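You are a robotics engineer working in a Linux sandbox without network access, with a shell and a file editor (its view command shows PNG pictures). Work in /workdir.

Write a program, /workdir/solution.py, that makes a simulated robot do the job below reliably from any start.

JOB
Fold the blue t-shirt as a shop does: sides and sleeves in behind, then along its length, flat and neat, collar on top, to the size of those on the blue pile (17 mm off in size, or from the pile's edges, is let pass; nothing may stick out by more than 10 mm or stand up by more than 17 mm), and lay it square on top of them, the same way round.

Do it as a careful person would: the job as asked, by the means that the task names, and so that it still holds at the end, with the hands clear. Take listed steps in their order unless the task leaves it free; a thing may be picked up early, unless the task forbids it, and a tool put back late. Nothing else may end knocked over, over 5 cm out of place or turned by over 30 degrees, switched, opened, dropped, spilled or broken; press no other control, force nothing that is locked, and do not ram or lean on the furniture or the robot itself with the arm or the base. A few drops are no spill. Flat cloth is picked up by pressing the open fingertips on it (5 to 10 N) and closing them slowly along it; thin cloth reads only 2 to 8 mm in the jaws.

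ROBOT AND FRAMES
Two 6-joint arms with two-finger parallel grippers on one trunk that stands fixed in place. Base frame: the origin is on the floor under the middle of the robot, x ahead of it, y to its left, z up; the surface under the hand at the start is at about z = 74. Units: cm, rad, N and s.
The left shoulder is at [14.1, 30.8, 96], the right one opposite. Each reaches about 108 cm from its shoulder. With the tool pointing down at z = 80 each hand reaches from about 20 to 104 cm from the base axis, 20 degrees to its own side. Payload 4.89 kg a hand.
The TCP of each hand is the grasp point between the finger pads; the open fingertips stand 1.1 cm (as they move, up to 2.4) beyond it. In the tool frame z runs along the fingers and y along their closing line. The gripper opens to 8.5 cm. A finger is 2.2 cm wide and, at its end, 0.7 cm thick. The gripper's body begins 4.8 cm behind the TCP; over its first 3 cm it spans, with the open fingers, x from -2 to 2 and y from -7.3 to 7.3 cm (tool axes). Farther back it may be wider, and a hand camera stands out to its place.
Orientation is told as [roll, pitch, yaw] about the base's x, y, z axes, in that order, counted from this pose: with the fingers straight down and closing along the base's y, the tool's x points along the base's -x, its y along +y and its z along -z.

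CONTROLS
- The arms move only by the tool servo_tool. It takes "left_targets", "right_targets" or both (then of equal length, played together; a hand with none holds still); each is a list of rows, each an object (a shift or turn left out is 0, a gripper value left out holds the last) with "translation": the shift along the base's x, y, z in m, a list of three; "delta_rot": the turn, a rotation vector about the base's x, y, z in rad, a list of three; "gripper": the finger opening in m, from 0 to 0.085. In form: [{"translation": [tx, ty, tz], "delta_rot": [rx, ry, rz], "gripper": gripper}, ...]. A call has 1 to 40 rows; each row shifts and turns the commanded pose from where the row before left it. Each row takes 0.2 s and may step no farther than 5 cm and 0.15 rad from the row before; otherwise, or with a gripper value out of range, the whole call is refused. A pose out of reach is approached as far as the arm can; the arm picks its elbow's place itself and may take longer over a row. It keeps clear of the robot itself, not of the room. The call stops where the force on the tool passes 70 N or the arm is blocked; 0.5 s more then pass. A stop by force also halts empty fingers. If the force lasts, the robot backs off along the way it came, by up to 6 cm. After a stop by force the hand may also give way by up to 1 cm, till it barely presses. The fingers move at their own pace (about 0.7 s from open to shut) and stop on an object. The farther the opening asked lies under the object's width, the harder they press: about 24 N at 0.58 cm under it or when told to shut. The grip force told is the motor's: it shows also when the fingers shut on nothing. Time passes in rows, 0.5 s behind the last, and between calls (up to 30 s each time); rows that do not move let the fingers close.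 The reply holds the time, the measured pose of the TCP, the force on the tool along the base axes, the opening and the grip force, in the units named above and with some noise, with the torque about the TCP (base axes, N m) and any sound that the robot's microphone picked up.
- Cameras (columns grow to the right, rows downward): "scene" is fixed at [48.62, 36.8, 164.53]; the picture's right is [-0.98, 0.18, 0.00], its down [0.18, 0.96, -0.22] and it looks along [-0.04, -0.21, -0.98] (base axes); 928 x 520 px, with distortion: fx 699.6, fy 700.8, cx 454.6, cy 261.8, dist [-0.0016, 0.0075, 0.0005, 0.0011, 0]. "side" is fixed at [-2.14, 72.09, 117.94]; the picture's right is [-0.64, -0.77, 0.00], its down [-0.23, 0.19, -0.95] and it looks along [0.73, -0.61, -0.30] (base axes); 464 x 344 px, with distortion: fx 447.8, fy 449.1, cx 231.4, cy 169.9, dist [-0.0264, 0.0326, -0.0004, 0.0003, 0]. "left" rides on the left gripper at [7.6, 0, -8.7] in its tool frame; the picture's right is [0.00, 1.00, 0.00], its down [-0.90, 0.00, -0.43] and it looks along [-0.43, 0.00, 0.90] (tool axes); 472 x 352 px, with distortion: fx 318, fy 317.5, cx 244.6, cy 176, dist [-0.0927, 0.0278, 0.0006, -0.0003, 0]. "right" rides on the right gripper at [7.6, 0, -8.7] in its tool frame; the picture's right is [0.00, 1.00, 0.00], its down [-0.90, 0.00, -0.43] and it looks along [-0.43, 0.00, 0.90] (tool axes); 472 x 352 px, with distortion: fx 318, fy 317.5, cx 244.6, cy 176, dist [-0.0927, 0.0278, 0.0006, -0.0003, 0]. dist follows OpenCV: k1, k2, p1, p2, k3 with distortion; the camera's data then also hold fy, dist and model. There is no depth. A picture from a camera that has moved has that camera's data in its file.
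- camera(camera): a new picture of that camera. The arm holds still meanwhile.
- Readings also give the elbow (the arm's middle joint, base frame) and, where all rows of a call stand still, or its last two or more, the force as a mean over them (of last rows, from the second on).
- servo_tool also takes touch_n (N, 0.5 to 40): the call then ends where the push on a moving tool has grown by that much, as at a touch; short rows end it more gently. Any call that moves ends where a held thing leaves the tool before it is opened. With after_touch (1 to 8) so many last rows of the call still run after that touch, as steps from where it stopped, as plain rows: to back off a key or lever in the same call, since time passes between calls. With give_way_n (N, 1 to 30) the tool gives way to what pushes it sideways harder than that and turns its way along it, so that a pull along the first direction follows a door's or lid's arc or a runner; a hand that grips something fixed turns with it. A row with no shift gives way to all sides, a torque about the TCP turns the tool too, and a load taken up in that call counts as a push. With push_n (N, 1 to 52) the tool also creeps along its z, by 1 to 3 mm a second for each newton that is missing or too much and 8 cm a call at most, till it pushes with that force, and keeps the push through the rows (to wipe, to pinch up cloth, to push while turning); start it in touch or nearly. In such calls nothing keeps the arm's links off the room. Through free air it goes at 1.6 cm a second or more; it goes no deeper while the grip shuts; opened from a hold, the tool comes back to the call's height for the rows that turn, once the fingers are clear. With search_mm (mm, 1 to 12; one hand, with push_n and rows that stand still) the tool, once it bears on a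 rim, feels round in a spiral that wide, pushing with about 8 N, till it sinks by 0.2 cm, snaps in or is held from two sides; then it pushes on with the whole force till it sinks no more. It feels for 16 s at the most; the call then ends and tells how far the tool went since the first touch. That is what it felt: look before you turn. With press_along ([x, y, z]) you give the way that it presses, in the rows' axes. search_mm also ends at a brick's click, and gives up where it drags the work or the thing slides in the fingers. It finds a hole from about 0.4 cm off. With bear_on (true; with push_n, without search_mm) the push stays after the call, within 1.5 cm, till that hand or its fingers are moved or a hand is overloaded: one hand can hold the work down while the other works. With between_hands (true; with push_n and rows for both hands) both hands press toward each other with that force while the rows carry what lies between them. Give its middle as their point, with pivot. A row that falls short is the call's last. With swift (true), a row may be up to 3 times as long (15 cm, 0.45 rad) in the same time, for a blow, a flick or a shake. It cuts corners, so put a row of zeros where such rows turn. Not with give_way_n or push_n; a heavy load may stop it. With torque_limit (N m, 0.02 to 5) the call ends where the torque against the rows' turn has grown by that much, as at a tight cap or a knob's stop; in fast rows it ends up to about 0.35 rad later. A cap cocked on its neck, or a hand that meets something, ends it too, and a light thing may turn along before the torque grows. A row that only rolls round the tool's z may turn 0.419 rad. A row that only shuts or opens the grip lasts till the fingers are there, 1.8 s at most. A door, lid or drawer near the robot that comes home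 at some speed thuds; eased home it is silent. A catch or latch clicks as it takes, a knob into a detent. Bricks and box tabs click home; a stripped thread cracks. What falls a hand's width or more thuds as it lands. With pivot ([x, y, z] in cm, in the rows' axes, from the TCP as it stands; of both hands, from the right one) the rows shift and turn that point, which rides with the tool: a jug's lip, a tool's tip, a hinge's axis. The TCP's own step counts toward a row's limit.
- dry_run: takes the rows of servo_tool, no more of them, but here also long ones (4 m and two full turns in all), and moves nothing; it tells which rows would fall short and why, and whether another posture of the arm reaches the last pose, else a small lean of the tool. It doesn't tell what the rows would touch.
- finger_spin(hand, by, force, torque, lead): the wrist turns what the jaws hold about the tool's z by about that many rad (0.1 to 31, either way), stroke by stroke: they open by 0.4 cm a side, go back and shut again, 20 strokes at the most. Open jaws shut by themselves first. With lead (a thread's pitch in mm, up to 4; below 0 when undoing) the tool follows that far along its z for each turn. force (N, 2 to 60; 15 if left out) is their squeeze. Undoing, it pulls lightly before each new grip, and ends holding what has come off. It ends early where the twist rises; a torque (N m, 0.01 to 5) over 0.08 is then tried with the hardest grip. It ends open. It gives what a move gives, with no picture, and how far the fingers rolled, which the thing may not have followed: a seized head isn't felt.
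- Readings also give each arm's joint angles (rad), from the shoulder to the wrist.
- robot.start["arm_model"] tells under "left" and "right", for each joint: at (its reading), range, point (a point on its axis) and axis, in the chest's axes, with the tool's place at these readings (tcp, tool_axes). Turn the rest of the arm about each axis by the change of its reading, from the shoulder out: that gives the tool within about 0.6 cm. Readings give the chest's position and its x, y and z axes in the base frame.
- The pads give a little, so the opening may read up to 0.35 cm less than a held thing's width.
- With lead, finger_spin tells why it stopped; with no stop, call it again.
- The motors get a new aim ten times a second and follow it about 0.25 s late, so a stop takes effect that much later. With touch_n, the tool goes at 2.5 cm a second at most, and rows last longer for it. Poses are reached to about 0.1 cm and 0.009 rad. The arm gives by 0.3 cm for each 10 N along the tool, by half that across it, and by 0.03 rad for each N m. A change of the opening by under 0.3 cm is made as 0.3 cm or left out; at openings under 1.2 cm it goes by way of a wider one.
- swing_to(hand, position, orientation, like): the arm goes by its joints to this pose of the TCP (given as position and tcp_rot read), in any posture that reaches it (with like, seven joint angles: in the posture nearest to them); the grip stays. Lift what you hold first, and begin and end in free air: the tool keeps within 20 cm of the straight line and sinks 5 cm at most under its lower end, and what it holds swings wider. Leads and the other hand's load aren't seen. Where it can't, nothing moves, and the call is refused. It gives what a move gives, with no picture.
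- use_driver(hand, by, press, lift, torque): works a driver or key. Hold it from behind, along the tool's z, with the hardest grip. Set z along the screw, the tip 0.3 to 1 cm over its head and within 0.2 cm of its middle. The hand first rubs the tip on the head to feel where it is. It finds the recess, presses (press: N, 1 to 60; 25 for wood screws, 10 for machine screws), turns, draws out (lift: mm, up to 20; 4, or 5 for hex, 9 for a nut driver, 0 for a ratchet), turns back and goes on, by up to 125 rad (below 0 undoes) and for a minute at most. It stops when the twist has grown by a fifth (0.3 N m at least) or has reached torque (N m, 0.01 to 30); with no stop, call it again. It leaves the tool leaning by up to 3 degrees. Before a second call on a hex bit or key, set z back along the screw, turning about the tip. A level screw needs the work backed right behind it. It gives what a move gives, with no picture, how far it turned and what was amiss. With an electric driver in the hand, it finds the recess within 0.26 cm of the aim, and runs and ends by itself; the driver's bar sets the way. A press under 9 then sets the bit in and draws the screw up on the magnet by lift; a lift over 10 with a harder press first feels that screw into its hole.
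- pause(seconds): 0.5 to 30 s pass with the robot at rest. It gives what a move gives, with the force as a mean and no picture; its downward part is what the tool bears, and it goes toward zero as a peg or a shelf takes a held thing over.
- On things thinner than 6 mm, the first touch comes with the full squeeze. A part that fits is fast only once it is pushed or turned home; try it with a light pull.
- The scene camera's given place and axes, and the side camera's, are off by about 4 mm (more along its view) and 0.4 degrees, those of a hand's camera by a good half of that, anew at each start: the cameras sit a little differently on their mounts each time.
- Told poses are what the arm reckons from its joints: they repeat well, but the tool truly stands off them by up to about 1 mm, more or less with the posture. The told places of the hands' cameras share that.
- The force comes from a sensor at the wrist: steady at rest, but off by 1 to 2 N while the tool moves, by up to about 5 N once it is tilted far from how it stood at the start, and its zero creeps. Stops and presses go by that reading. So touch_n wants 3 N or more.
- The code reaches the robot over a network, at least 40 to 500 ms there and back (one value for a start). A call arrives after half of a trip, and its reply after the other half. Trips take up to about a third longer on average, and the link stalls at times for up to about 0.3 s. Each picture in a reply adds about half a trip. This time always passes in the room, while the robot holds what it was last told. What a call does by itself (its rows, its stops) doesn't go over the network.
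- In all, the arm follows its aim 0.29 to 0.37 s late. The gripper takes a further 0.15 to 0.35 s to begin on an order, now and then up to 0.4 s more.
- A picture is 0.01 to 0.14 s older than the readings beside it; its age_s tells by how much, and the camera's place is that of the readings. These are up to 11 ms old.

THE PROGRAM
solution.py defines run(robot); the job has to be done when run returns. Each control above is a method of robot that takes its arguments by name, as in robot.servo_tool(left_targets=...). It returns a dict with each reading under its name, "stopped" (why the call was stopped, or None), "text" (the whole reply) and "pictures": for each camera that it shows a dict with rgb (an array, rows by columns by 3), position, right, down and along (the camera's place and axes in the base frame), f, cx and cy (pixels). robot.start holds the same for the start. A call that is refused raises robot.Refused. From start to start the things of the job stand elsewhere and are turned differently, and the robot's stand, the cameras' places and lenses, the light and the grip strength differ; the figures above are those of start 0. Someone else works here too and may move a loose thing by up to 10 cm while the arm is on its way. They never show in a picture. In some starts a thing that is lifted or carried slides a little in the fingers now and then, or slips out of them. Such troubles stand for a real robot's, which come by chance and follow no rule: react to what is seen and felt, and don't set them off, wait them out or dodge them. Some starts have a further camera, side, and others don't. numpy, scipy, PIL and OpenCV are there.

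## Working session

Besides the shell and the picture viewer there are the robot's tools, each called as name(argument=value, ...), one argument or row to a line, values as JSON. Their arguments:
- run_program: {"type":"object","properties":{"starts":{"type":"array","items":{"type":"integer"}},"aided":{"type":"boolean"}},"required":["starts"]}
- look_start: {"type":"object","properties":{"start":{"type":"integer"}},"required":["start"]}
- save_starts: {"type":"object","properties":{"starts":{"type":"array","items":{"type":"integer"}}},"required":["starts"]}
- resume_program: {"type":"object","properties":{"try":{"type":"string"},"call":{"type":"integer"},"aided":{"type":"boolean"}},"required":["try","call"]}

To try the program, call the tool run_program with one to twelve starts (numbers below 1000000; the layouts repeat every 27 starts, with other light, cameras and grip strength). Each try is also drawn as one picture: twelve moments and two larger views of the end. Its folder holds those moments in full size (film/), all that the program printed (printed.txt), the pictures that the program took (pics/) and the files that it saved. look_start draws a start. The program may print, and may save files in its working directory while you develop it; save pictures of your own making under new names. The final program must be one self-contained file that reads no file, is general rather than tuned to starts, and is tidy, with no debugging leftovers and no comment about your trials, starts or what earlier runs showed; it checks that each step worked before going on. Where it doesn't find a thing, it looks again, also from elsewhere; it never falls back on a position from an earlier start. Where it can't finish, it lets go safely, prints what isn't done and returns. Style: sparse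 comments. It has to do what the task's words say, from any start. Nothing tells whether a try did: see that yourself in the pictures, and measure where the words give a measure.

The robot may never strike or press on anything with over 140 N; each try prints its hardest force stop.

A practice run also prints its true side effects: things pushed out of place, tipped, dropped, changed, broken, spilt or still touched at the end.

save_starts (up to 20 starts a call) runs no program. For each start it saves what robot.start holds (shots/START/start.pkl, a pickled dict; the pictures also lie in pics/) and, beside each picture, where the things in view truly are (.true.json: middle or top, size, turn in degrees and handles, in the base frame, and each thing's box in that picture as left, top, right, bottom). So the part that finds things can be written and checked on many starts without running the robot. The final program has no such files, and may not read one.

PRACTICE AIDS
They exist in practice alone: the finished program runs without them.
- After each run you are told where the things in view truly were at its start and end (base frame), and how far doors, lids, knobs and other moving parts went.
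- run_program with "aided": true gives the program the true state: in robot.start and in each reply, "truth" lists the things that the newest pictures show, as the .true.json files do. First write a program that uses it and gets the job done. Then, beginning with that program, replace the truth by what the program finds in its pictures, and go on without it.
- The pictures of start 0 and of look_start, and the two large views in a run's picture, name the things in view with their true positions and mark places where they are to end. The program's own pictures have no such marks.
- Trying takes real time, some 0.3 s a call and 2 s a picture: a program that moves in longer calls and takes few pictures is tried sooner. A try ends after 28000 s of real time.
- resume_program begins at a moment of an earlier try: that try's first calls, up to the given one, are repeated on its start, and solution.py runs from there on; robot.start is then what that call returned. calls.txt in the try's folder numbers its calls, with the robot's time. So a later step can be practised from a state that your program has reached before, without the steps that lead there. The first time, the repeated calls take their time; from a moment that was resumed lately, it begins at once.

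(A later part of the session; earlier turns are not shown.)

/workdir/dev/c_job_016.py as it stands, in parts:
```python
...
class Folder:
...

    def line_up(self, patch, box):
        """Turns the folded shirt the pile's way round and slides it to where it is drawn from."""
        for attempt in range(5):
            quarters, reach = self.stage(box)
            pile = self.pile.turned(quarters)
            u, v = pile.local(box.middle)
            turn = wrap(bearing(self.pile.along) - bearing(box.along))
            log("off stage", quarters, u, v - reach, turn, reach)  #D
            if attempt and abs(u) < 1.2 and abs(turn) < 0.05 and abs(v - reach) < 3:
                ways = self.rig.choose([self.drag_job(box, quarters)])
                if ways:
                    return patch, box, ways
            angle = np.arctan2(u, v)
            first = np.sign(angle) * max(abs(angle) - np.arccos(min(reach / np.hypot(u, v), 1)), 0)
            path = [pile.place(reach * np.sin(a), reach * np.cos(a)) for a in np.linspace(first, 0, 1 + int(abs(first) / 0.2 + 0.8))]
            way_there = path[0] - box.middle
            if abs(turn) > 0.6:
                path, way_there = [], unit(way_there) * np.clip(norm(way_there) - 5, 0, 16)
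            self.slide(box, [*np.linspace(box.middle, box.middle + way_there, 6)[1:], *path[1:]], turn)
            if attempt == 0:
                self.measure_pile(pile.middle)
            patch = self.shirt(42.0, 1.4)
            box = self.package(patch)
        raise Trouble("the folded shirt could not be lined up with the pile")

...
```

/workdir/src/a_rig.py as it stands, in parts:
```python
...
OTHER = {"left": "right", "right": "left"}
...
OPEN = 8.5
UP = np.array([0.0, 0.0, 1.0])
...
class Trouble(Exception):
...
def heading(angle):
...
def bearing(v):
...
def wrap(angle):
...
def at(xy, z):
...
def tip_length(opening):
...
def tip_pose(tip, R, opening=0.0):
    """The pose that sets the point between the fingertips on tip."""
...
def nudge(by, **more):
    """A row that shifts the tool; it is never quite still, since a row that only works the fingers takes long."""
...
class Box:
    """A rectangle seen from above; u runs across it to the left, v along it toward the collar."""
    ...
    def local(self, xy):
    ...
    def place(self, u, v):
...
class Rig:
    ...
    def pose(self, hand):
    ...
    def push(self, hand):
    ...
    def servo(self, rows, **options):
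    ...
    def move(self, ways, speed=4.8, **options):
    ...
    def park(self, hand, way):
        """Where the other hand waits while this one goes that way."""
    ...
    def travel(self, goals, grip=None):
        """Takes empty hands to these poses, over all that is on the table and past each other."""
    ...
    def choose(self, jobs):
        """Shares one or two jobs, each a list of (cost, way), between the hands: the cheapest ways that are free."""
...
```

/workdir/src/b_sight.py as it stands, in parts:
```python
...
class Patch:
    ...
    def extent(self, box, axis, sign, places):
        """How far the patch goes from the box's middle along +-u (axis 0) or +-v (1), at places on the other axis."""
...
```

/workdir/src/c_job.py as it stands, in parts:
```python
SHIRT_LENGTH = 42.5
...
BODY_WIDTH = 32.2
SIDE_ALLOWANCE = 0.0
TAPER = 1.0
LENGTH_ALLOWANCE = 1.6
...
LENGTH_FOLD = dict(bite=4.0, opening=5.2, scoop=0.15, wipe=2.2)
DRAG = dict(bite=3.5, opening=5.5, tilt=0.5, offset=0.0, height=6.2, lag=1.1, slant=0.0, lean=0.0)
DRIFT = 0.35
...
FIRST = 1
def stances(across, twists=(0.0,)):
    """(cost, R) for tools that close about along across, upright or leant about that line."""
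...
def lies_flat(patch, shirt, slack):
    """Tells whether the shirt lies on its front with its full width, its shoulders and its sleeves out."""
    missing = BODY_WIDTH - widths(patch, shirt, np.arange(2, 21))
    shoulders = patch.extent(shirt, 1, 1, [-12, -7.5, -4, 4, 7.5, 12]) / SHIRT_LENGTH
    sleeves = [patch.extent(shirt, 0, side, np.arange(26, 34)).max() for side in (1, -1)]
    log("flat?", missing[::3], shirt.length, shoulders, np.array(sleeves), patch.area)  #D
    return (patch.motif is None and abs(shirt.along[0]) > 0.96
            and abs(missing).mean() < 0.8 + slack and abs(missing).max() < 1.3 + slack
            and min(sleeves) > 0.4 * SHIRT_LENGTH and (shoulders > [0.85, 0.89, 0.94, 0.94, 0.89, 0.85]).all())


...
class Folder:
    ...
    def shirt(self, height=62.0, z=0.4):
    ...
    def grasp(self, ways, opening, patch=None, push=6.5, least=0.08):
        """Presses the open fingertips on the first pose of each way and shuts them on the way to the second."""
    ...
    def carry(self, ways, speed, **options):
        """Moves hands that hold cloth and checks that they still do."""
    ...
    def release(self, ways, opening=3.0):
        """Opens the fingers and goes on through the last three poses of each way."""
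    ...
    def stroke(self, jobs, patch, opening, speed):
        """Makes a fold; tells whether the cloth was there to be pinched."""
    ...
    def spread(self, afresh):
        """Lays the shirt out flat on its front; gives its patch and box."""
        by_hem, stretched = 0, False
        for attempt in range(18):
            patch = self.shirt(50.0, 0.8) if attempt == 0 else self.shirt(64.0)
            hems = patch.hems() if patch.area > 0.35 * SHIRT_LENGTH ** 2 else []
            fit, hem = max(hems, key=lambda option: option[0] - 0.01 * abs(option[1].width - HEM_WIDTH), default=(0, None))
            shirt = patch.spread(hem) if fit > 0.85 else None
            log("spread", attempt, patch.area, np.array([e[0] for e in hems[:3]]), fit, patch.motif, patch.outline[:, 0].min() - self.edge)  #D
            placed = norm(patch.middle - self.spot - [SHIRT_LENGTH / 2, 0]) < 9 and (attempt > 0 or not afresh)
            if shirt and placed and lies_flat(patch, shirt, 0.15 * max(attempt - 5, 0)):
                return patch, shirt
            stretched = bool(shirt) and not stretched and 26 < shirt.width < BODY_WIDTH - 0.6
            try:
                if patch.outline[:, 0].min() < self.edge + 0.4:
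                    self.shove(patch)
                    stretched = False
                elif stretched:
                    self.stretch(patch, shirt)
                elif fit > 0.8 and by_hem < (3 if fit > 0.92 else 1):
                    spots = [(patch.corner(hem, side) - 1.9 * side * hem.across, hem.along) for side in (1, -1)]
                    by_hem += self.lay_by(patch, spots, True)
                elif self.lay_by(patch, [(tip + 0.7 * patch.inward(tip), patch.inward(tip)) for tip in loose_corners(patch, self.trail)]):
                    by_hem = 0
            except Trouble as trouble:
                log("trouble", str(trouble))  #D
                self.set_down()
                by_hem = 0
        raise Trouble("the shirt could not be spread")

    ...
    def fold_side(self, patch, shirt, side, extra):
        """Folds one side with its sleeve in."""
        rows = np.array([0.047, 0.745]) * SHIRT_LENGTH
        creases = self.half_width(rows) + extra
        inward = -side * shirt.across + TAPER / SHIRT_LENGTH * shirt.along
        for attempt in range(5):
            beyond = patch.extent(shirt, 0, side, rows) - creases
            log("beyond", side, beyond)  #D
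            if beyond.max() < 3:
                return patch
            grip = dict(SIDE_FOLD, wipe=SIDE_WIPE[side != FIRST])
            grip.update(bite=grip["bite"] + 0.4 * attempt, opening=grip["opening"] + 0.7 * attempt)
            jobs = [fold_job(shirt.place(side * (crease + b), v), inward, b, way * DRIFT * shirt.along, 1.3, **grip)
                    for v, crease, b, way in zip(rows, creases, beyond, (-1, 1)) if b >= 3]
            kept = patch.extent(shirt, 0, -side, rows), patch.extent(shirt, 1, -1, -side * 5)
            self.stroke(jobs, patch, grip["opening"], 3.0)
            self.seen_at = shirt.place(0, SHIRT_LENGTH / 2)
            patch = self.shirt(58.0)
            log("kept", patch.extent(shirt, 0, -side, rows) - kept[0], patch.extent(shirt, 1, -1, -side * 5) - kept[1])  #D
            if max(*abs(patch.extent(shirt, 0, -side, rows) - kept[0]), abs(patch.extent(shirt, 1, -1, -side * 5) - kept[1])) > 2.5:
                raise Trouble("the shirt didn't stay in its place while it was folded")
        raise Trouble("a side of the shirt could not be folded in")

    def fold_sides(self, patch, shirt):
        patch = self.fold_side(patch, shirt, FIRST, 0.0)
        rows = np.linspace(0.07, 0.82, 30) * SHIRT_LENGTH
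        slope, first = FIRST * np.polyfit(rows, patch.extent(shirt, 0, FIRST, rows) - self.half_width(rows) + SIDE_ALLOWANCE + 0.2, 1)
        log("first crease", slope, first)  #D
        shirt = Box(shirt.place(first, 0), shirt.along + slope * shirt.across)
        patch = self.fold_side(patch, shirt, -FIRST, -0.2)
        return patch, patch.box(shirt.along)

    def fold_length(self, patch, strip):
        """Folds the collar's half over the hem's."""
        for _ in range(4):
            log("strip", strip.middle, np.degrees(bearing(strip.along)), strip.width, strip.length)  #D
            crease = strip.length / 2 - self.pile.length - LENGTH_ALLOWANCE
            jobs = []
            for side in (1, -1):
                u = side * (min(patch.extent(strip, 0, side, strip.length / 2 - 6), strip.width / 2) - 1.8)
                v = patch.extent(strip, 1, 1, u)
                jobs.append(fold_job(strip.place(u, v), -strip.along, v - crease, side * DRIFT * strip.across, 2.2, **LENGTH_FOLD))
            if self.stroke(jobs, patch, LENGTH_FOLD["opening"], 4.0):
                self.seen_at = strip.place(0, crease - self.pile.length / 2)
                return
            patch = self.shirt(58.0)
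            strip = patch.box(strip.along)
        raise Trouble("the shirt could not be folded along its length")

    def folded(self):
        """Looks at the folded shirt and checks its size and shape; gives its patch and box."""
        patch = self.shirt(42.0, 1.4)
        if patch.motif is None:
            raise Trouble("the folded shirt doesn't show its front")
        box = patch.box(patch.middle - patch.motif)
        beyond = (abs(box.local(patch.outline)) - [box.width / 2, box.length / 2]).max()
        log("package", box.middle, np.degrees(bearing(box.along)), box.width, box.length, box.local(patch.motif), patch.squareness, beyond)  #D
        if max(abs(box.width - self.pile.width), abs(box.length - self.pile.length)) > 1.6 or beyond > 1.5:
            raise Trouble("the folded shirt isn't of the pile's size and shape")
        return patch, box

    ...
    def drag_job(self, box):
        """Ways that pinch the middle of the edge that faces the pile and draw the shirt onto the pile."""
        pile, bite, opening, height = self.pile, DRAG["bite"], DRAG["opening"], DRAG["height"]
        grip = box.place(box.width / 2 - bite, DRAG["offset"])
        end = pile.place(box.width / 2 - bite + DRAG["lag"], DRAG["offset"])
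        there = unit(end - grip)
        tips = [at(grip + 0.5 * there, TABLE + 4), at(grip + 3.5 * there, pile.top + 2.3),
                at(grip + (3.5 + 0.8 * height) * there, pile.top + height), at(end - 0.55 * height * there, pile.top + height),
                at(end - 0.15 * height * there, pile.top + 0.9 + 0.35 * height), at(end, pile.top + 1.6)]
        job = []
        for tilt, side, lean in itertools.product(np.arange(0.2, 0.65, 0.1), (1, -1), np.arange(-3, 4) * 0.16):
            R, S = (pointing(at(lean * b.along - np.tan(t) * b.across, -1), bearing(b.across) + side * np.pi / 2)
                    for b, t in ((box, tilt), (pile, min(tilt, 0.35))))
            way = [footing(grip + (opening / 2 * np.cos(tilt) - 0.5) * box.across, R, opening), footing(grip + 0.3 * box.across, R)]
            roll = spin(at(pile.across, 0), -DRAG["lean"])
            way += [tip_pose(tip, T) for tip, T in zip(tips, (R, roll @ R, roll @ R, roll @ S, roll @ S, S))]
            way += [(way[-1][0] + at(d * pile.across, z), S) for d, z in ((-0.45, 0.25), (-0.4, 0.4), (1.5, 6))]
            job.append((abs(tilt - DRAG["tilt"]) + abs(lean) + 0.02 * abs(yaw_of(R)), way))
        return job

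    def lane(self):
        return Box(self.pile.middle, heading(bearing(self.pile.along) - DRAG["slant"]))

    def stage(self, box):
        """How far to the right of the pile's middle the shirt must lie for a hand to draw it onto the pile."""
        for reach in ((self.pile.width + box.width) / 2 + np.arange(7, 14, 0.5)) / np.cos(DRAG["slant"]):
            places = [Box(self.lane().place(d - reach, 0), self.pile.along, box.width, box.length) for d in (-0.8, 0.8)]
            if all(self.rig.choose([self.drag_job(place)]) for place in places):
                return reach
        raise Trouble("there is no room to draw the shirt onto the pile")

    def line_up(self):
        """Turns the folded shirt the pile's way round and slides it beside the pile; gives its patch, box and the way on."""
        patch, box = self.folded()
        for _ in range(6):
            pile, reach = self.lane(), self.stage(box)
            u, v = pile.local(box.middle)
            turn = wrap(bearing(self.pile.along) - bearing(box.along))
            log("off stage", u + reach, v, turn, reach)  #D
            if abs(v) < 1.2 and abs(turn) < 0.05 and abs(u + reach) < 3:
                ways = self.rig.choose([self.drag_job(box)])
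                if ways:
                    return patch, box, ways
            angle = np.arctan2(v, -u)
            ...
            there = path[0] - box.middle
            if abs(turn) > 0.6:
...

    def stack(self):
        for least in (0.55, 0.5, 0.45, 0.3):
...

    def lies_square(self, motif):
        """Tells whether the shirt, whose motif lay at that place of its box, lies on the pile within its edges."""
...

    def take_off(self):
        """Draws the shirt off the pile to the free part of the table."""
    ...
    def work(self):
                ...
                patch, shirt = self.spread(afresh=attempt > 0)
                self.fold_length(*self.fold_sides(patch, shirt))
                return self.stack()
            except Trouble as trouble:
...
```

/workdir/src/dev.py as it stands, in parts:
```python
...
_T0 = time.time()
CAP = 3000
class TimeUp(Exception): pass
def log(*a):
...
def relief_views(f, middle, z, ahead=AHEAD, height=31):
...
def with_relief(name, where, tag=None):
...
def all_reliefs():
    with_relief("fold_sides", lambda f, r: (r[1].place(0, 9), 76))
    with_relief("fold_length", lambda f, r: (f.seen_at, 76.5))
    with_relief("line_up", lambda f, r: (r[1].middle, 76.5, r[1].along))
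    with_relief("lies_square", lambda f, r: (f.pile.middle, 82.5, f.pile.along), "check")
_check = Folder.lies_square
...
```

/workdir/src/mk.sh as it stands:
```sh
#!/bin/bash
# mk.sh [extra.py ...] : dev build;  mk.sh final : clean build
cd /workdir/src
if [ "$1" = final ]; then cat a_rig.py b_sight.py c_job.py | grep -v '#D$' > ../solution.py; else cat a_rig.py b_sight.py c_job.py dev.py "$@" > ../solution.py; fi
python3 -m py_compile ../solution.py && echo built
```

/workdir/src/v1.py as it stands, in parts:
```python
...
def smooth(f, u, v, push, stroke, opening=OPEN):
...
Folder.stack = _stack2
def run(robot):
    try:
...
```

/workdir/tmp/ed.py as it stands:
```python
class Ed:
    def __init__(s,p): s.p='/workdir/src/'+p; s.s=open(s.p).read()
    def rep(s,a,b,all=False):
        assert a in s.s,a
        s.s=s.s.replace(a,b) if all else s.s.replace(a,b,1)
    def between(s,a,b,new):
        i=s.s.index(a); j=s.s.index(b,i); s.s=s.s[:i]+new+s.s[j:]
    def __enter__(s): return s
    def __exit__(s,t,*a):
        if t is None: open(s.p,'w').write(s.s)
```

View /workdir/tmp/s1.png

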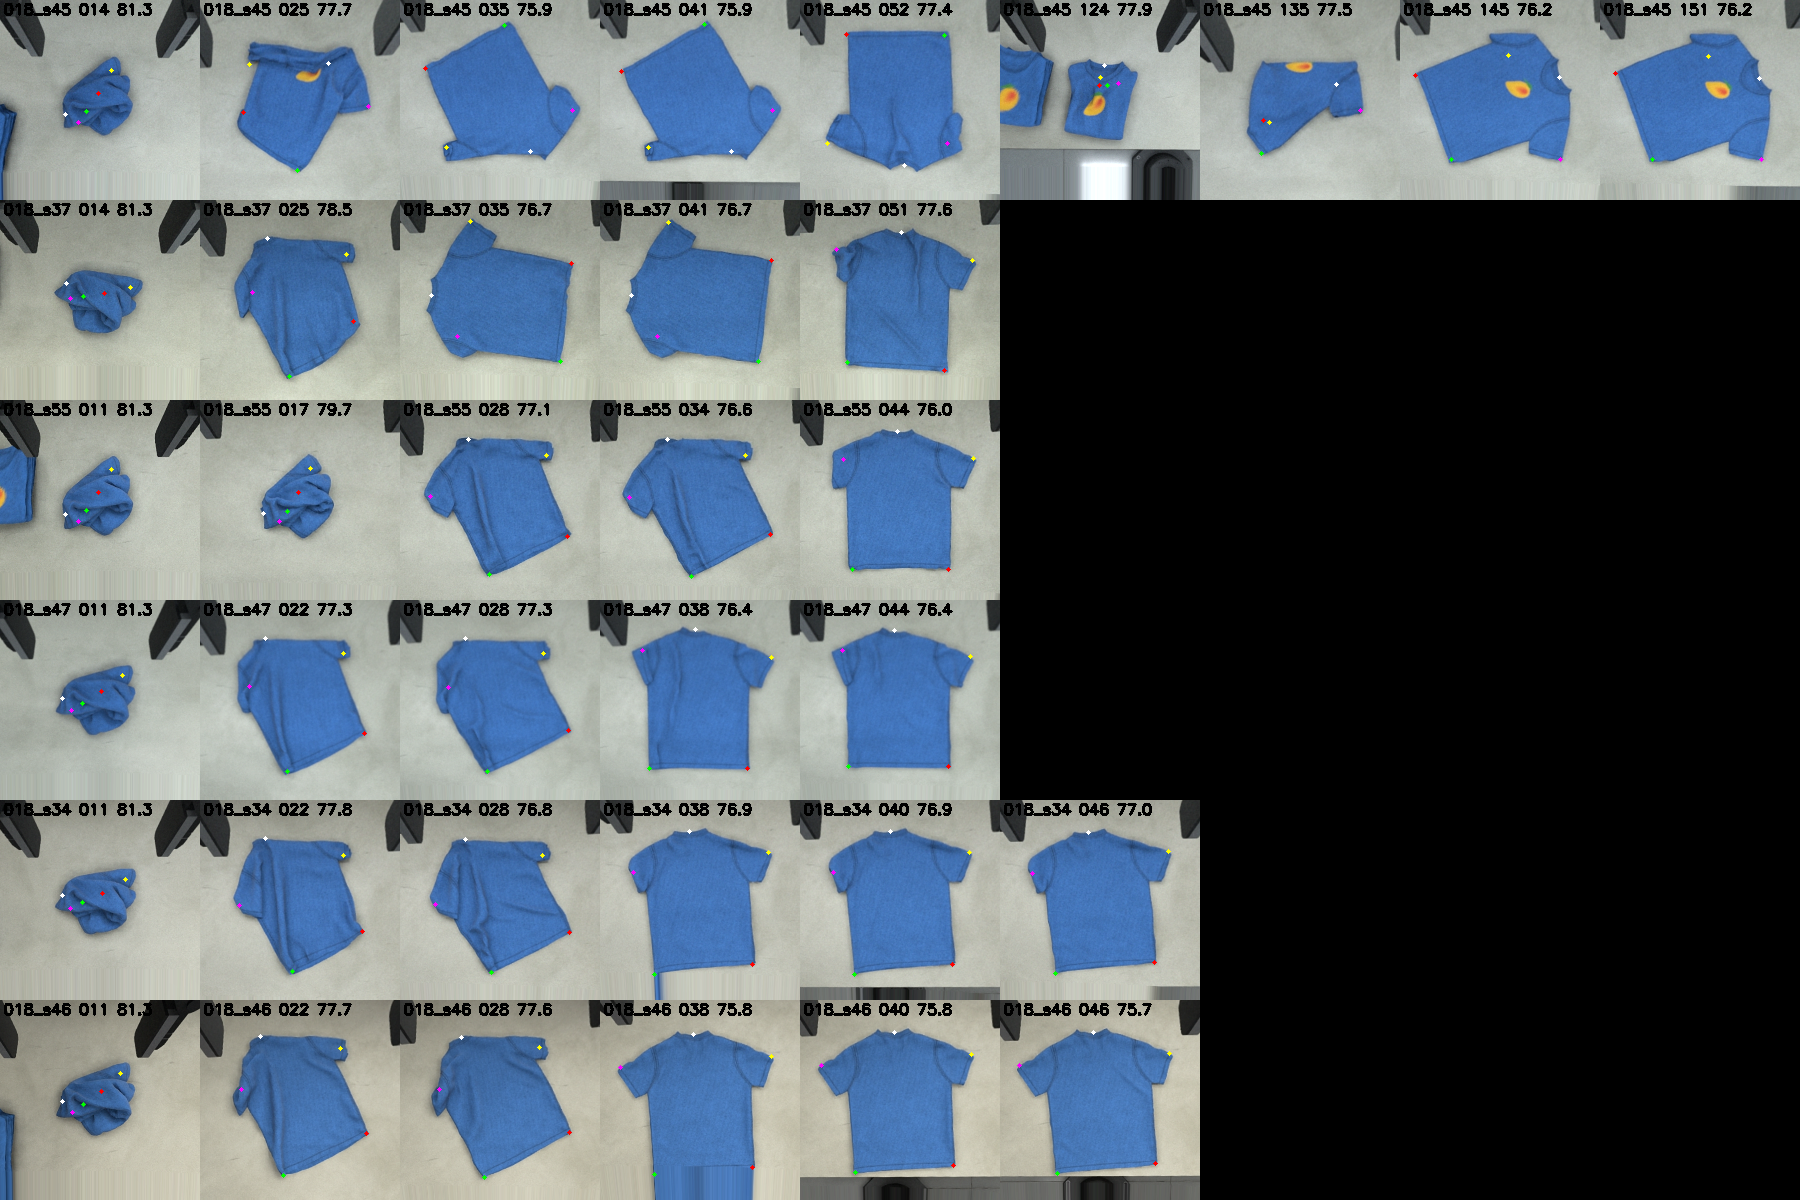

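```bash
cd /workdir; cp src/c_job.py dev/c_job_018.py; cat > tmp/e1.py <<'E'
import sys,re; sys.path.insert(0,'/workdir/tmp')
from ed import Ed
with Ed('c_job.py') as e:
    e.rep('''SIDE_ALLOWANCE = 0.0
TAPER = 1.0''','''SIDE_ALLOWANCE = -0.1
TAPER = 0.3''')
    e.rep('lag=1.1, slant=0.0, lean=0.0)','lag=1.3, slant=0.0, lean=0.3, turn=0.06)')
    e.rep('''abs(missing).mean() < 0.8 + slack and abs(missing).max() < 1.3 + slack''','''abs(missing).mean() < 0.55 + slack and abs(missing).max() < 1.1 + slack''')
    e.rep('''lies_flat(patch, shirt, 0.15 * max(attempt - 5, 0))''','''lies_flat(patch, shirt, 0.3 * stretched + 0.15 * max(attempt - 5, 0))''')
    e.rep('''26 < shirt.width < BODY_WIDTH - 0.6''','''26 < shirt.width < BODY_WIDTH - 0.4''')
    e.rep('''        rows = np.array([0.047, 0.745]) * SHIRT_LENGTH
''','''        sleeve = np.arange(33, 36.1, 0.5)
        rows = np.array([2.0, sleeve[patch.extent(shirt, 0, side, sleeve).argmax()] - 1.4])
''')
    e.rep('''self.fold_side(patch, shirt, FIRST, 0.0)''','''self.fold_side(patch, shirt, FIRST, np.array([0.0, 0.5]))''')
    e.rep('''    def folded(self):''','''    def folded(self, slack=0.0):''')
    e.rep('''> 1.6 or beyond > 1.5:''','''> 1.6 + slack or beyond > 1.5 + slack:''')
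    e.rep('''        pile, bite, opening, height = self.pile, DRAG''','''        pile, bite, opening, height = self.goal(), DRAG''')
    e.between('''    def lane(self''','''    def stage''','''    def goal(self, more=0.0):
        """Where the shirt is aimed: on the pile, turned against the turn that it takes while it is drawn."""
        return Box(self.pile.middle, heading(bearing(self.pile.along) - DRAG["turn"] - more), top=self.pile.top)

''')
    e.rep('''Box(self.lane().place(d - reach, 0), self.pile.along, box''','''Box(self.goal(DRAG["slant"]).place(d - reach, 0), self.goal().along, box''')
    e.rep('''pile, reach = self.lane(), self.stage(box)''','''pile, reach = self.goal(DRAG["slant"]), self.stage(box)''')
    e.rep('''turn = wrap(bearing(self.pile.along) - bearing(box.along))''','''turn = wrap(bearing(self.goal().along) - bearing(box.along))''')
    e.rep('''        patch, box = self.folded()
        for _ in range(6):''','''        patch, box = self.folded(0.6)
        for _ in range(6):''')
    e.rep('''            patch, box = self.folded()
        raise''','''            patch, box = self.folded(0.6)
        raise''')
    e.rep('''            if self.stroke(jobs, patch, LENGTH_FOLD["opening"], 4.0):
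                self.seen_at = strip.place(0, crease - self.pile.length / 2)
                return
''','''            if self.stroke(jobs, patch, LENGTH_FOLD["opening"], 4.0):
                self.seen_at = strip.place(0, crease - self.pile.length / 2)
                return self.folded()
''')
    e.rep('''    def line_up(self):
        """Turns the folded shirt the pile's way round and slides it beside the pile; gives its patch, box and the way on."""
        patch, box = self.folded(0.6)
''','''    def line_up(self, patch, box):
        """Turns the folded shirt the pile's way round and slides it beside the pile; gives its patch, box and the way on."""
''')
    e.between('''    def stack(self''','''    def lies_square''','''    def smooth(self, box, u, v, by):
        """Presses lightly on the folded shirt that lies on box, at that place, and strokes it by that much."""
        rig = self.rig
        ways = rig.choose([[(cost, [tip_pose(at(box.place(u, v), box.top + z), R, OPEN) for z in (5.2, 1.3)])
                            for cost, R in stances(box.along)]])
        for hand, way in (ways or {}).items():
            rig.travel({hand: way[0], OTHER[hand]: rig.park(hand, way)}, grip=OPEN)
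            rig.move({hand: way[1:]}, speed=0.3, touch_n=3)
            log("touch at", rig.pose(hand)[0][2] - tip_length(OPEN) - box.top, rig.push(hand))  #D
            rig.servo({hand: [nudge(at(by, 0) / 3)] * 3 + [nudge(UP), nudge(4 * UP)]})

    def stack(self, patch, box):
        for least in (0.55, 0.5, 0.45, 0.3):
            patch, box, ways = self.line_up(patch, box)
            if self.grasp(ways, DRAG["opening"], patch, push=5.0, least=least):
                self.carry({h: way[2:-3] for h, way in ways.items()}, 2.5)
                self.release(ways, 3.5)
                if self.lies_square(box.local(patch.motif)):
                    return
                self.take_off()
                raise Trouble("the shirt didn't lie square on the pile")
            patch, box = self.folded(1.0)
            self.smooth(box, 5.5, -3.0, 1.2 * box.across)
            patch, box = self.folded(0.6)
        raise Trouble("the folded shirt could not be pinched")

''')
    e.rep('''                self.fold_length(*self.fold_sides(patch, shirt))
                return self.stack()''','''                return self.stack(*self.fold_length(*self.fold_sides(patch, shirt)))''')
with Ed('dev.py') as e:
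    e.rep('CAP = 3000','CAP = 2800')
    e.rep('''    with_relief("fold_length", lambda f, r: (f.seen_at, 76.5))
''','')
with Ed('v1.py') as e:
    e.between('A = {','def run(robot)','''A = {}; B = {"DRAG.offset": 0.8, "DRAG.slant": 0.08, "DRAG.lean": 0.2}; C = {"DRAG.offset": -0.4, "DRAG.turn": 0.04}
VARIANTS = {11: A, 13: A, 25: A, 2: A, 4: B, 22: B, 26: B, 9: B, 6: C, 15: C, 8: C, 23: C}
_stack = Folder.stack
def _stack2(f, *a):
    _stack(f, *a)
    pile = f.pile
    def see():
        _check(f, np.zeros(2))
        f.rig.tag = "smooth"; relief_views(f, pile.middle, 82.5, pile.along); f.rig.tag = None
    f.smooth(pile, 5.8, -3.2, 1.5 * pile.across); see()
    ways = [-1.0 * pile.across, -1.2 * pile.along, 1.2 * pile.along]
    k = int(pile.middle[0] * 7) % 3
    for i in (k, (k + 1) % 3):
        log("right stroke", i)
        f.smooth(pile, -6.5, -4.0, ways[i]); see()
Folder.stack = _stack2
''')
E
python3 tmp/e1.py; src/mk.sh v1.py; python3 src/mock.py 11 13 25 2 4 22 & python3 src/mock.py 26 9 6 15 8 23; wait; grep -h "right stroke" tmp/mock/{11,13,25,2,4,22,26,9,6,15,8,23}/log.txt | tr '\n' ' ';  grep -c "touch at" tmp/mock/{11,13,25,2,4,22,26,9,6,15,8,23}/log.txt | tr '\n' ' '
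```

```text
built
layout 11
real 5
11 t=293 calls 170 cpu 5 clear 1.7 slides 2
layout 26
real 5
26 t=289 calls 168 cpu 5 clear 1.3 slides 2
layout 9
real 11
9 t=296 calls 172 cpu 6 clear 1.8 slides 2
layout 13
real 12
13 t=301 calls 182 cpu 6 clear 5.2 slides 2
layout 6
real 16
6 t=287 calls 170 cpu 5 clear 7.0 slides 2
layout 25
real 17
25 t=292 calls 170 cpu 5 clear 1.8 slides 2
layout 15
real 22
15 t=296 calls 172 cpu 6 clear 3.7 slides 2
layout 2
real 23
2 t=305 calls 181 cpu 6 clear 4.3 slides 2
layout 8
real 27
8 t=294 calls 170 cpu 5 clear 1.5 slides 2
layout 4
real 28
4 t=288 calls 168 cpu 5 clear 1.4 slides 2
layout 23
real 33
23 t=289 calls 168 cpu 5 clear 1.4 slides 2
layout 22
real 33
22 t=291 calls 170 cpu 5 clear 1.7 slides 2
[   5] right stroke 2 [   5] right stroke 0 [  11] right stroke 1 [  11] right stroke 2 [  16] right stroke 0 [  16] right stroke 1 [  22] right stroke 2 [  23] right stroke 0 [  27] right stroke 0 [  28] right stroke 1 [  32] right stroke 2 [  33] right stroke 0 [   5] right stroke 2 [   5] right stroke 0 [  10] right stroke 0 [  11] right stroke 1 [  16] right stroke 2 [  16] right stroke 0 [  22] right stroke 1 [  22] right stroke 2 [  27] right stroke 2 [  27] right stroke 0 [  32] right stroke 0 [  32] right stroke 1 tmp/mock/11/log.txt:3 tmp/mock/13/log.txt:3 tmp/mock/25/log.txt:3 tmp/mock/2/log.txt:3 tmp/mock/4/log.txt:3 tmp/mock/22/log.txt:3 tmp/mock/26/log.txt:3 tmp/mock/9/log.txt:3 tmp/mock/6/log.txt:3 tmp/mock/15/log.txt:3 tmp/mock/8/log.txt:3 tmp/mock/23/log.txt:3 
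```

run_program(
  starts=[38,40,52,110,31,49,53,36,33,42,35,50],
  aided=true,
)

```text
start 38: the program ran to its end; ended at 398 s after 201 calls; force stops 0; side effects: none; picture: runs/019_start38/film.png
truly, at the start (base frame, cm): blue t-shirt middle [53.5, 35.7, 76.6], its own corners (two of the hem, then the upper outer ends) [[54.9, 34.4, 74.1], [54.1, 41.1, 74.1], [53.5, 45.2, 74.5], [56.6, 26.3, 74.1]], the middle of its top edge [58.1, 46.3, 74.1], 24% lying open; folded blue t-shirt middle [52.2, 73.4, 79.2], turned -105.0 degrees; folded blue t-shirt middle [52.2, 72.2, 77.1], turned -104.0 degrees; folded blue t-shirt middle [52.9, 72.8, 75.0], turned -106.0 degrees
truly, at the end (base frame, cm): blue t-shirt middle [51.7, 74.3, 81.4], its own corners (two of the hem, then the upper outer ends) [[60.7, 74.2, 80.7], [58.2, 67.4, 81.2], [58.6, 73.3, 80.9], [54.5, 81.4, 81.1]], the middle of its top edge [63.3, 73.9, 80.4], 30% lying open; folded blue t-shirt middle [52.2, 73.7, 79.2], turned -105.0 degrees; folded blue t-shirt middle [52.2, 72.2, 77.1], turned -104.0 degrees
layout 11
real 2447

start 40: the program ran to its end; ended at 457 s after 196 calls; force stops 0; side effects: none; picture: runs/019_start40/film.png
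truly, at the start (base frame, cm): blue t-shirt middle [77.5, -1.6, 76.6], its own corners (two of the hem, then the upper outer ends) [[79.1, -2.6, 74.1], [76.8, 3.7, 74.1], [75.3, 7.6, 74.5], [82.7, -10.0, 74.1]], the middle of its top edge [79.6, 9.7, 74.1], 24% lying open; folded blue t-shirt middle [71.7, 32.9, 79.2], turned -111.0 degrees; folded blue t-shirt middle [71.6, 32.1, 77.1], turned -110.0 degrees; folded blue t-shirt middle [72.3, 32.7, 75.0], turned -112.0 degrees
truly, at the end (base frame, cm): blue t-shirt middle [70.8, 33.7, 81.3], its own corners (two of the hem, then the upper outer ends) [[80.1, 34.3, 81.6], [77.1, 26.5, 81.3], [73.1, 29.6, 80.7], [73.7, 41.5, 81.5]], the middle of its top edge [81.9, 30.0, 80.4], 31% lying open
layout 13
real 2496

start 52: the program ran to its end; ended at 306 s after 176 calls; force stops 0; side effects: none; picture: runs/019_start52/film.png
truly, at the start (base frame, cm): blue t-shirt middle [54.5, 33.0, 76.6], its own corners (two of the hem, then the upper outer ends) [[56.2, 32.3, 74.1], [53.0, 38.1, 74.1], [51.0, 41.8, 74.5], [60.8, 25.4, 74.1]], the middle of its top edge [54.9, 44.5, 74.1], 24% lying open; folded blue t-shirt middle [49.4, 72.5, 79.2], turned -116.0 degrees; folded blue t-shirt middle [49.2, 72.1, 77.1], turned -115.0 degrees; folded blue t-shirt middle [50.0, 72.4, 75.0], turned -118.0 degrees
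truly, at the end (base frame, cm): blue t-shirt middle [48.4, 72.5, 81.4], its own corners (two of the hem, then the upper outer ends) [[57.5, 72.2, 81.3], [51.7, 66.0, 80.9], [50.6, 67.9, 81.2], [55.0, 78.1, 81.2]], the middle of its top edge [60.1, 69.3, 80.4], 30% lying open; folded blue t-shirt middle [49.8, 73.2, 79.2], turned -118.0 degrees; folded blue t-shirt middle [49.2, 72.1, 77.1], turned -115.0 degrees; folded blue t-shirt middle [50.0, 72.5, 75.0], turned -118.0 degrees
layout 25
real 2094

start 110: the program ran to its end; ended at 367 s after 173 calls; force stops 0; side effects: none; picture: runs/019_start110/film.png
truly, at the start (base frame, cm): blue t-shirt middle [81.1, -6.3, 76.6], its own corners (two of the hem, then the upper outer ends) [[82.7, -7.3, 74.1], [80.5, -1.0, 74.1], [79.0, 2.9, 74.5], [86.2, -14.8, 74.1]], the middle of its top edge [83.2, 5.0, 74.1], 24% lying open; folded blue t-shirt middle [90.9, 39.9, 79.2], turned -84.0 degrees; folded blue t-shirt middle [91.5, 39.8, 77.1], turned -82.0 degrees; folded blue t-shirt middle [92.0, 40.3, 75.0], turned -85.0 degrees
truly, at the end (base frame, cm): blue t-shirt middle [90.3, 40.1, 81.5], its own corners (two of the hem, then the upper outer ends) [[98.5, 45.6, 80.4], [98.6, 37.0, 81.5], [94.3, 31.4, 81.1], [91.1, 47.3, 81.1]], the middle of its top edge [101.2, 43.3, 80.5], 29% lying open
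layout 2
real 2131

start 31: the program ran to its end; ended at 340 s after 176 calls; force stops 0; side effects: none; picture: runs/019_start31/film.png
truly, at the start (base frame, cm): blue t-shirt middle [63.6, 10.2, 76.6], its own corners (two of the hem, then the upper outer ends) [[65.3, 9.6, 74.1], [61.8, 15.3, 74.1], [59.6, 18.9, 74.5], [70.3, 3.0, 74.1]], the middle of its top edge [63.3, 21.7, 74.1], 24% lying open; folded blue t-shirt middle [68.2, 47.6, 79.2], turned -92.0 degrees; folded blue t-shirt middle [68.5, 46.8, 77.1], turned -91.0 degrees; folded blue t-shirt middle [69.1, 47.2, 75.0], turned -93.0 degrees
truly, at the end (base frame, cm): blue t-shirt middle [67.5, 47.1, 81.4], its own corners (two of the hem, then the upper outer ends) [[75.2, 51.4, 81.3], [74.9, 42.0, 81.3], [70.9, 39.5, 81.1], [72.9, 48.9, 80.7]], the middle of its top edge [78.8, 47.8, 80.4], 30% lying open; folded blue t-shirt middle [68.3, 48.5, 79.2], turned -92.0 degrees; folded blue t-shirt middle [68.5, 46.9, 77.1], turned -91.0 degrees
layout 4
real 2211

start 49: the program ran to its end; ended at 334 s after 182 calls; force stops 0; side effects: none; picture: runs/019_start49/film.png
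truly, at the start (base frame, cm): blue t-shirt middle [59.8, 32.3, 76.6], its own corners (two of the hem, then the upper outer ends) [[61.7, 32.0, 74.1], [57.2, 36.9, 74.1], [54.3, 40.0, 74.5], [67.8, 26.4, 74.1]], the middle of its top edge [57.4, 43.5, 74.1], 24% lying open; folded blue t-shirt middle [65.0, 59.9, 79.2], turned -110.0 degrees; folded blue t-shirt middle [65.0, 59.0, 77.1], turned -109.0 degrees; folded blue t-shirt middle [65.7, 59.6, 75.0], turned -112.0 degrees
truly, at the end (base frame, cm): blue t-shirt middle [64.8, 60.2, 81.3], its own corners (two of the hem, then the upper outer ends) [[72.2, 61.4, 81.1], [69.7, 55.1, 80.9], [70.6, 61.6, 82.1], [70.2, 56.0, 80.9]], the middle of its top edge [74.0, 56.6, 80.7], 29% lying open; folded blue t-shirt middle [65.4, 60.6, 79.2], turned -111.0 degrees; folded blue t-shirt middle [65.0, 59.1, 77.1], turned -109.0 degrees
layout 22
real 2079

start 53: the program ran to its end; ended at 341 s after 176 calls; force stops 0; side effects: none; picture: runs/019_start53/film.png
truly, at the start (base frame, cm): blue t-shirt middle [71.1, 2.8, 76.6], its own corners (two of the hem, then the upper outer ends) [[72.5, 1.6, 74.1], [71.4, 8.2, 74.1], [70.7, 12.3, 74.5], [74.5, -6.4, 74.1]], the middle of its top edge [75.3, 13.6, 74.1], 24% lying open; folded blue t-shirt middle [71.5, 43.0, 79.2], turned -97.0 degrees; folded blue t-shirt middle [71.8, 41.7, 77.1], turned -96.0 degrees
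truly, at the end (base frame, cm): blue t-shirt middle [71.0, 43.1, 81.4], its own corners (two of the hem, then the upper outer ends) [[80.3, 45.0, 80.4], [79.0, 38.5, 81.2], [74.6, 44.9, 80.8], [73.8, 50.2, 81.1]], the middle of its top edge [82.1, 42.7, 80.4], 29% lying open
layout 26
real 2179

start 36: the program ran to its end; ended at 459 s after 217 calls; force stops 0; side effects: none; picture: runs/019_start36/film.png
truly, at the start (base frame, cm): blue t-shirt middle [41.5, 42.3, 76.6], its own corners (two of the hem, then the upper outer ends) [[43.2, 41.6, 74.1], [40.0, 47.4, 74.1], [37.9, 51.1, 74.5], [47.9, 34.7, 74.1]], the middle of its top edge [41.8, 53.8, 74.1], 24% lying open
truly, at the end (base frame, cm): blue t-shirt middle [46.9, 83.8, 81.4], its own corners (two of the hem, then the upper outer ends) [[55.1, 87.9, 81.8], [54.7, 80.7, 80.9], [52.4, 74.8, 82.1], [45.2, 90.9, 81.1]], the middle of its top edge [58.5, 85.4, 80.4], 29% lying open
layout 9
real 2682

start 33: the program ran to its end; ended at 304 s after 174 calls; force stops 0; side effects: none; picture: runs/019_start33/film.png
truly, at the start (base frame, cm): blue t-shirt middle [62.9, -6.8, 76.6], its own corners (two of the hem, then the upper outer ends) [[64.5, -7.8, 74.1], [62.3, -1.5, 74.1], [60.8, 2.5, 74.5], [68.0, -15.3, 74.1]], the middle of its top edge [65.1, 4.5, 74.1], 24% lying open; folded blue t-shirt middle [59.5, 34.8, 79.2], turned -108.0 degrees; folded blue t-shirt middle [59.5, 33.8, 77.1], turned -107.0 degrees; folded blue t-shirt middle [60.2, 34.4, 75.0], turned -110.0 degrees
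truly, at the end (base frame, cm): blue t-shirt middle [59.3, 35.3, 81.4], its own corners (two of the hem, then the upper outer ends) [[67.8, 36.5, 82.0], [66.0, 28.8, 81.1], [62.0, 30.1, 81.1], [63.4, 42.7, 81.7]], the middle of its top edge [70.4, 33.7, 80.4], 30% lying open; folded blue t-shirt middle [59.6, 35.2, 79.2], turned -109.0 degrees; folded blue t-shirt middle [59.5, 33.8, 77.1], turned -107.0 degrees; folded blue t-shirt middle [60.2, 34.4, 75.0], turned -110.0 degrees
layout 6
real 1982

start 42: the program ran to its end; ended at 477 s after 192 calls; force stops 0; side effects: kids tee is still touched; picture: runs/019_start42/film.png
truly, at the start (base frame, cm): blue t-shirt middle [49.5, -19.5, 76.6], its own corners (two of the hem, then the upper outer ends) [[51.4, -19.5, 74.1], [46.1, -15.4, 74.1], [42.7, -12.8, 74.5], [58.3, -23.9, 74.1]], the middle of its top edge [45.2, -8.8, 74.1], 24% lying open; folded blue t-shirt middle [42.2, 21.7, 79.2], turned -96.0 degrees; folded blue t-shirt middle [42.4, 20.6, 77.1], turned -95.0 degrees; folded blue t-shirt middle [43.0, 21.0, 75.0], turned -97.0 degrees
truly, at the end (base frame, cm): blue t-shirt middle [82.5, -16.7, 75.1], its own corners (two of the hem, then the upper outer ends) [[82.3, -40.8, 74.5], [68.9, -25.9, 74.5], [85.1, -2.0, 74.1], [67.8, -21.9, 74.2]], the middle of its top edge [80.6, 1.3, 74.2], 45% lying open
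layout 15
time up
real 2803

start 35: the program ran to its end; ended at 357 s after 180 calls; force stops 0; side effects: none; picture: runs/019_start35/film.png
truly, at the start (base frame, cm): blue t-shirt middle [59.6, 47.4, 76.6], its own corners (two of the hem, then the upper outer ends) [[61.5, 47.0, 74.1], [57.3, 52.2, 74.1], [54.7, 55.5, 74.5], [67.1, 41.0, 74.1]], the middle of its top edge [58.1, 58.8, 74.1], 24% lying open; folded blue t-shirt middle [49.3, 78.3, 79.2], turned -90.0 degrees; folded blue t-shirt middle [49.9, 77.7, 77.1], turned -89.0 degrees
truly, at the end (base frame, cm): blue t-shirt middle [48.9, 78.3, 81.4], its own corners (two of the hem, then the upper outer ends) [[55.8, 83.7, 81.1], [57.2, 74.3, 80.9], [53.0, 71.0, 81.2], [54.4, 82.8, 81.2]], the middle of its top edge [60.2, 79.8, 80.4], 30% lying open
layout 8
real 2181

start 50: the program ran to its end; ended at 311 s after 174 calls; force stops 0; side effects: none; picture: runs/019_start50/film.png
truly, at the start (base frame, cm): blue t-shirt middle [66.1, 26.0, 76.6], its own corners (two of the hem, then the upper outer ends) [[67.7, 24.8, 74.1], [66.0, 31.3, 74.1], [64.9, 35.4, 74.5], [70.4, 17.0, 74.1]], the middle of its top edge [69.3, 37.0, 74.1], 24% lying open; folded blue t-shirt middle [63.5, 55.6, 79.2], turned -61.0 degrees; folded blue t-shirt middle [64.1, 54.7, 77.1], turned -60.0 degrees; folded blue t-shirt middle [64.3, 55.5, 75.0], turned -62.0 degrees
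truly, at the end (base frame, cm): blue t-shirt middle [62.8, 55.4, 81.3], its own corners (two of the hem, then the upper outer ends) [[69.1, 59.9, 81.0], [71.5, 55.8, 81.1], [65.6, 60.0, 81.5], [61.2, 63.6, 80.8]], the middle of its top edge [71.7, 63.0, 80.4], 30% lying open; folded blue t-shirt middle [63.2, 56.1, 79.2], turned -62.0 degrees; folded blue t-shirt middle [64.1, 54.7, 77.1], turned -60.0 degrees; folded blue t-shirt middle [64.3, 55.5, 75.0], turned -62.0 degrees
layout 23
real 2203
```

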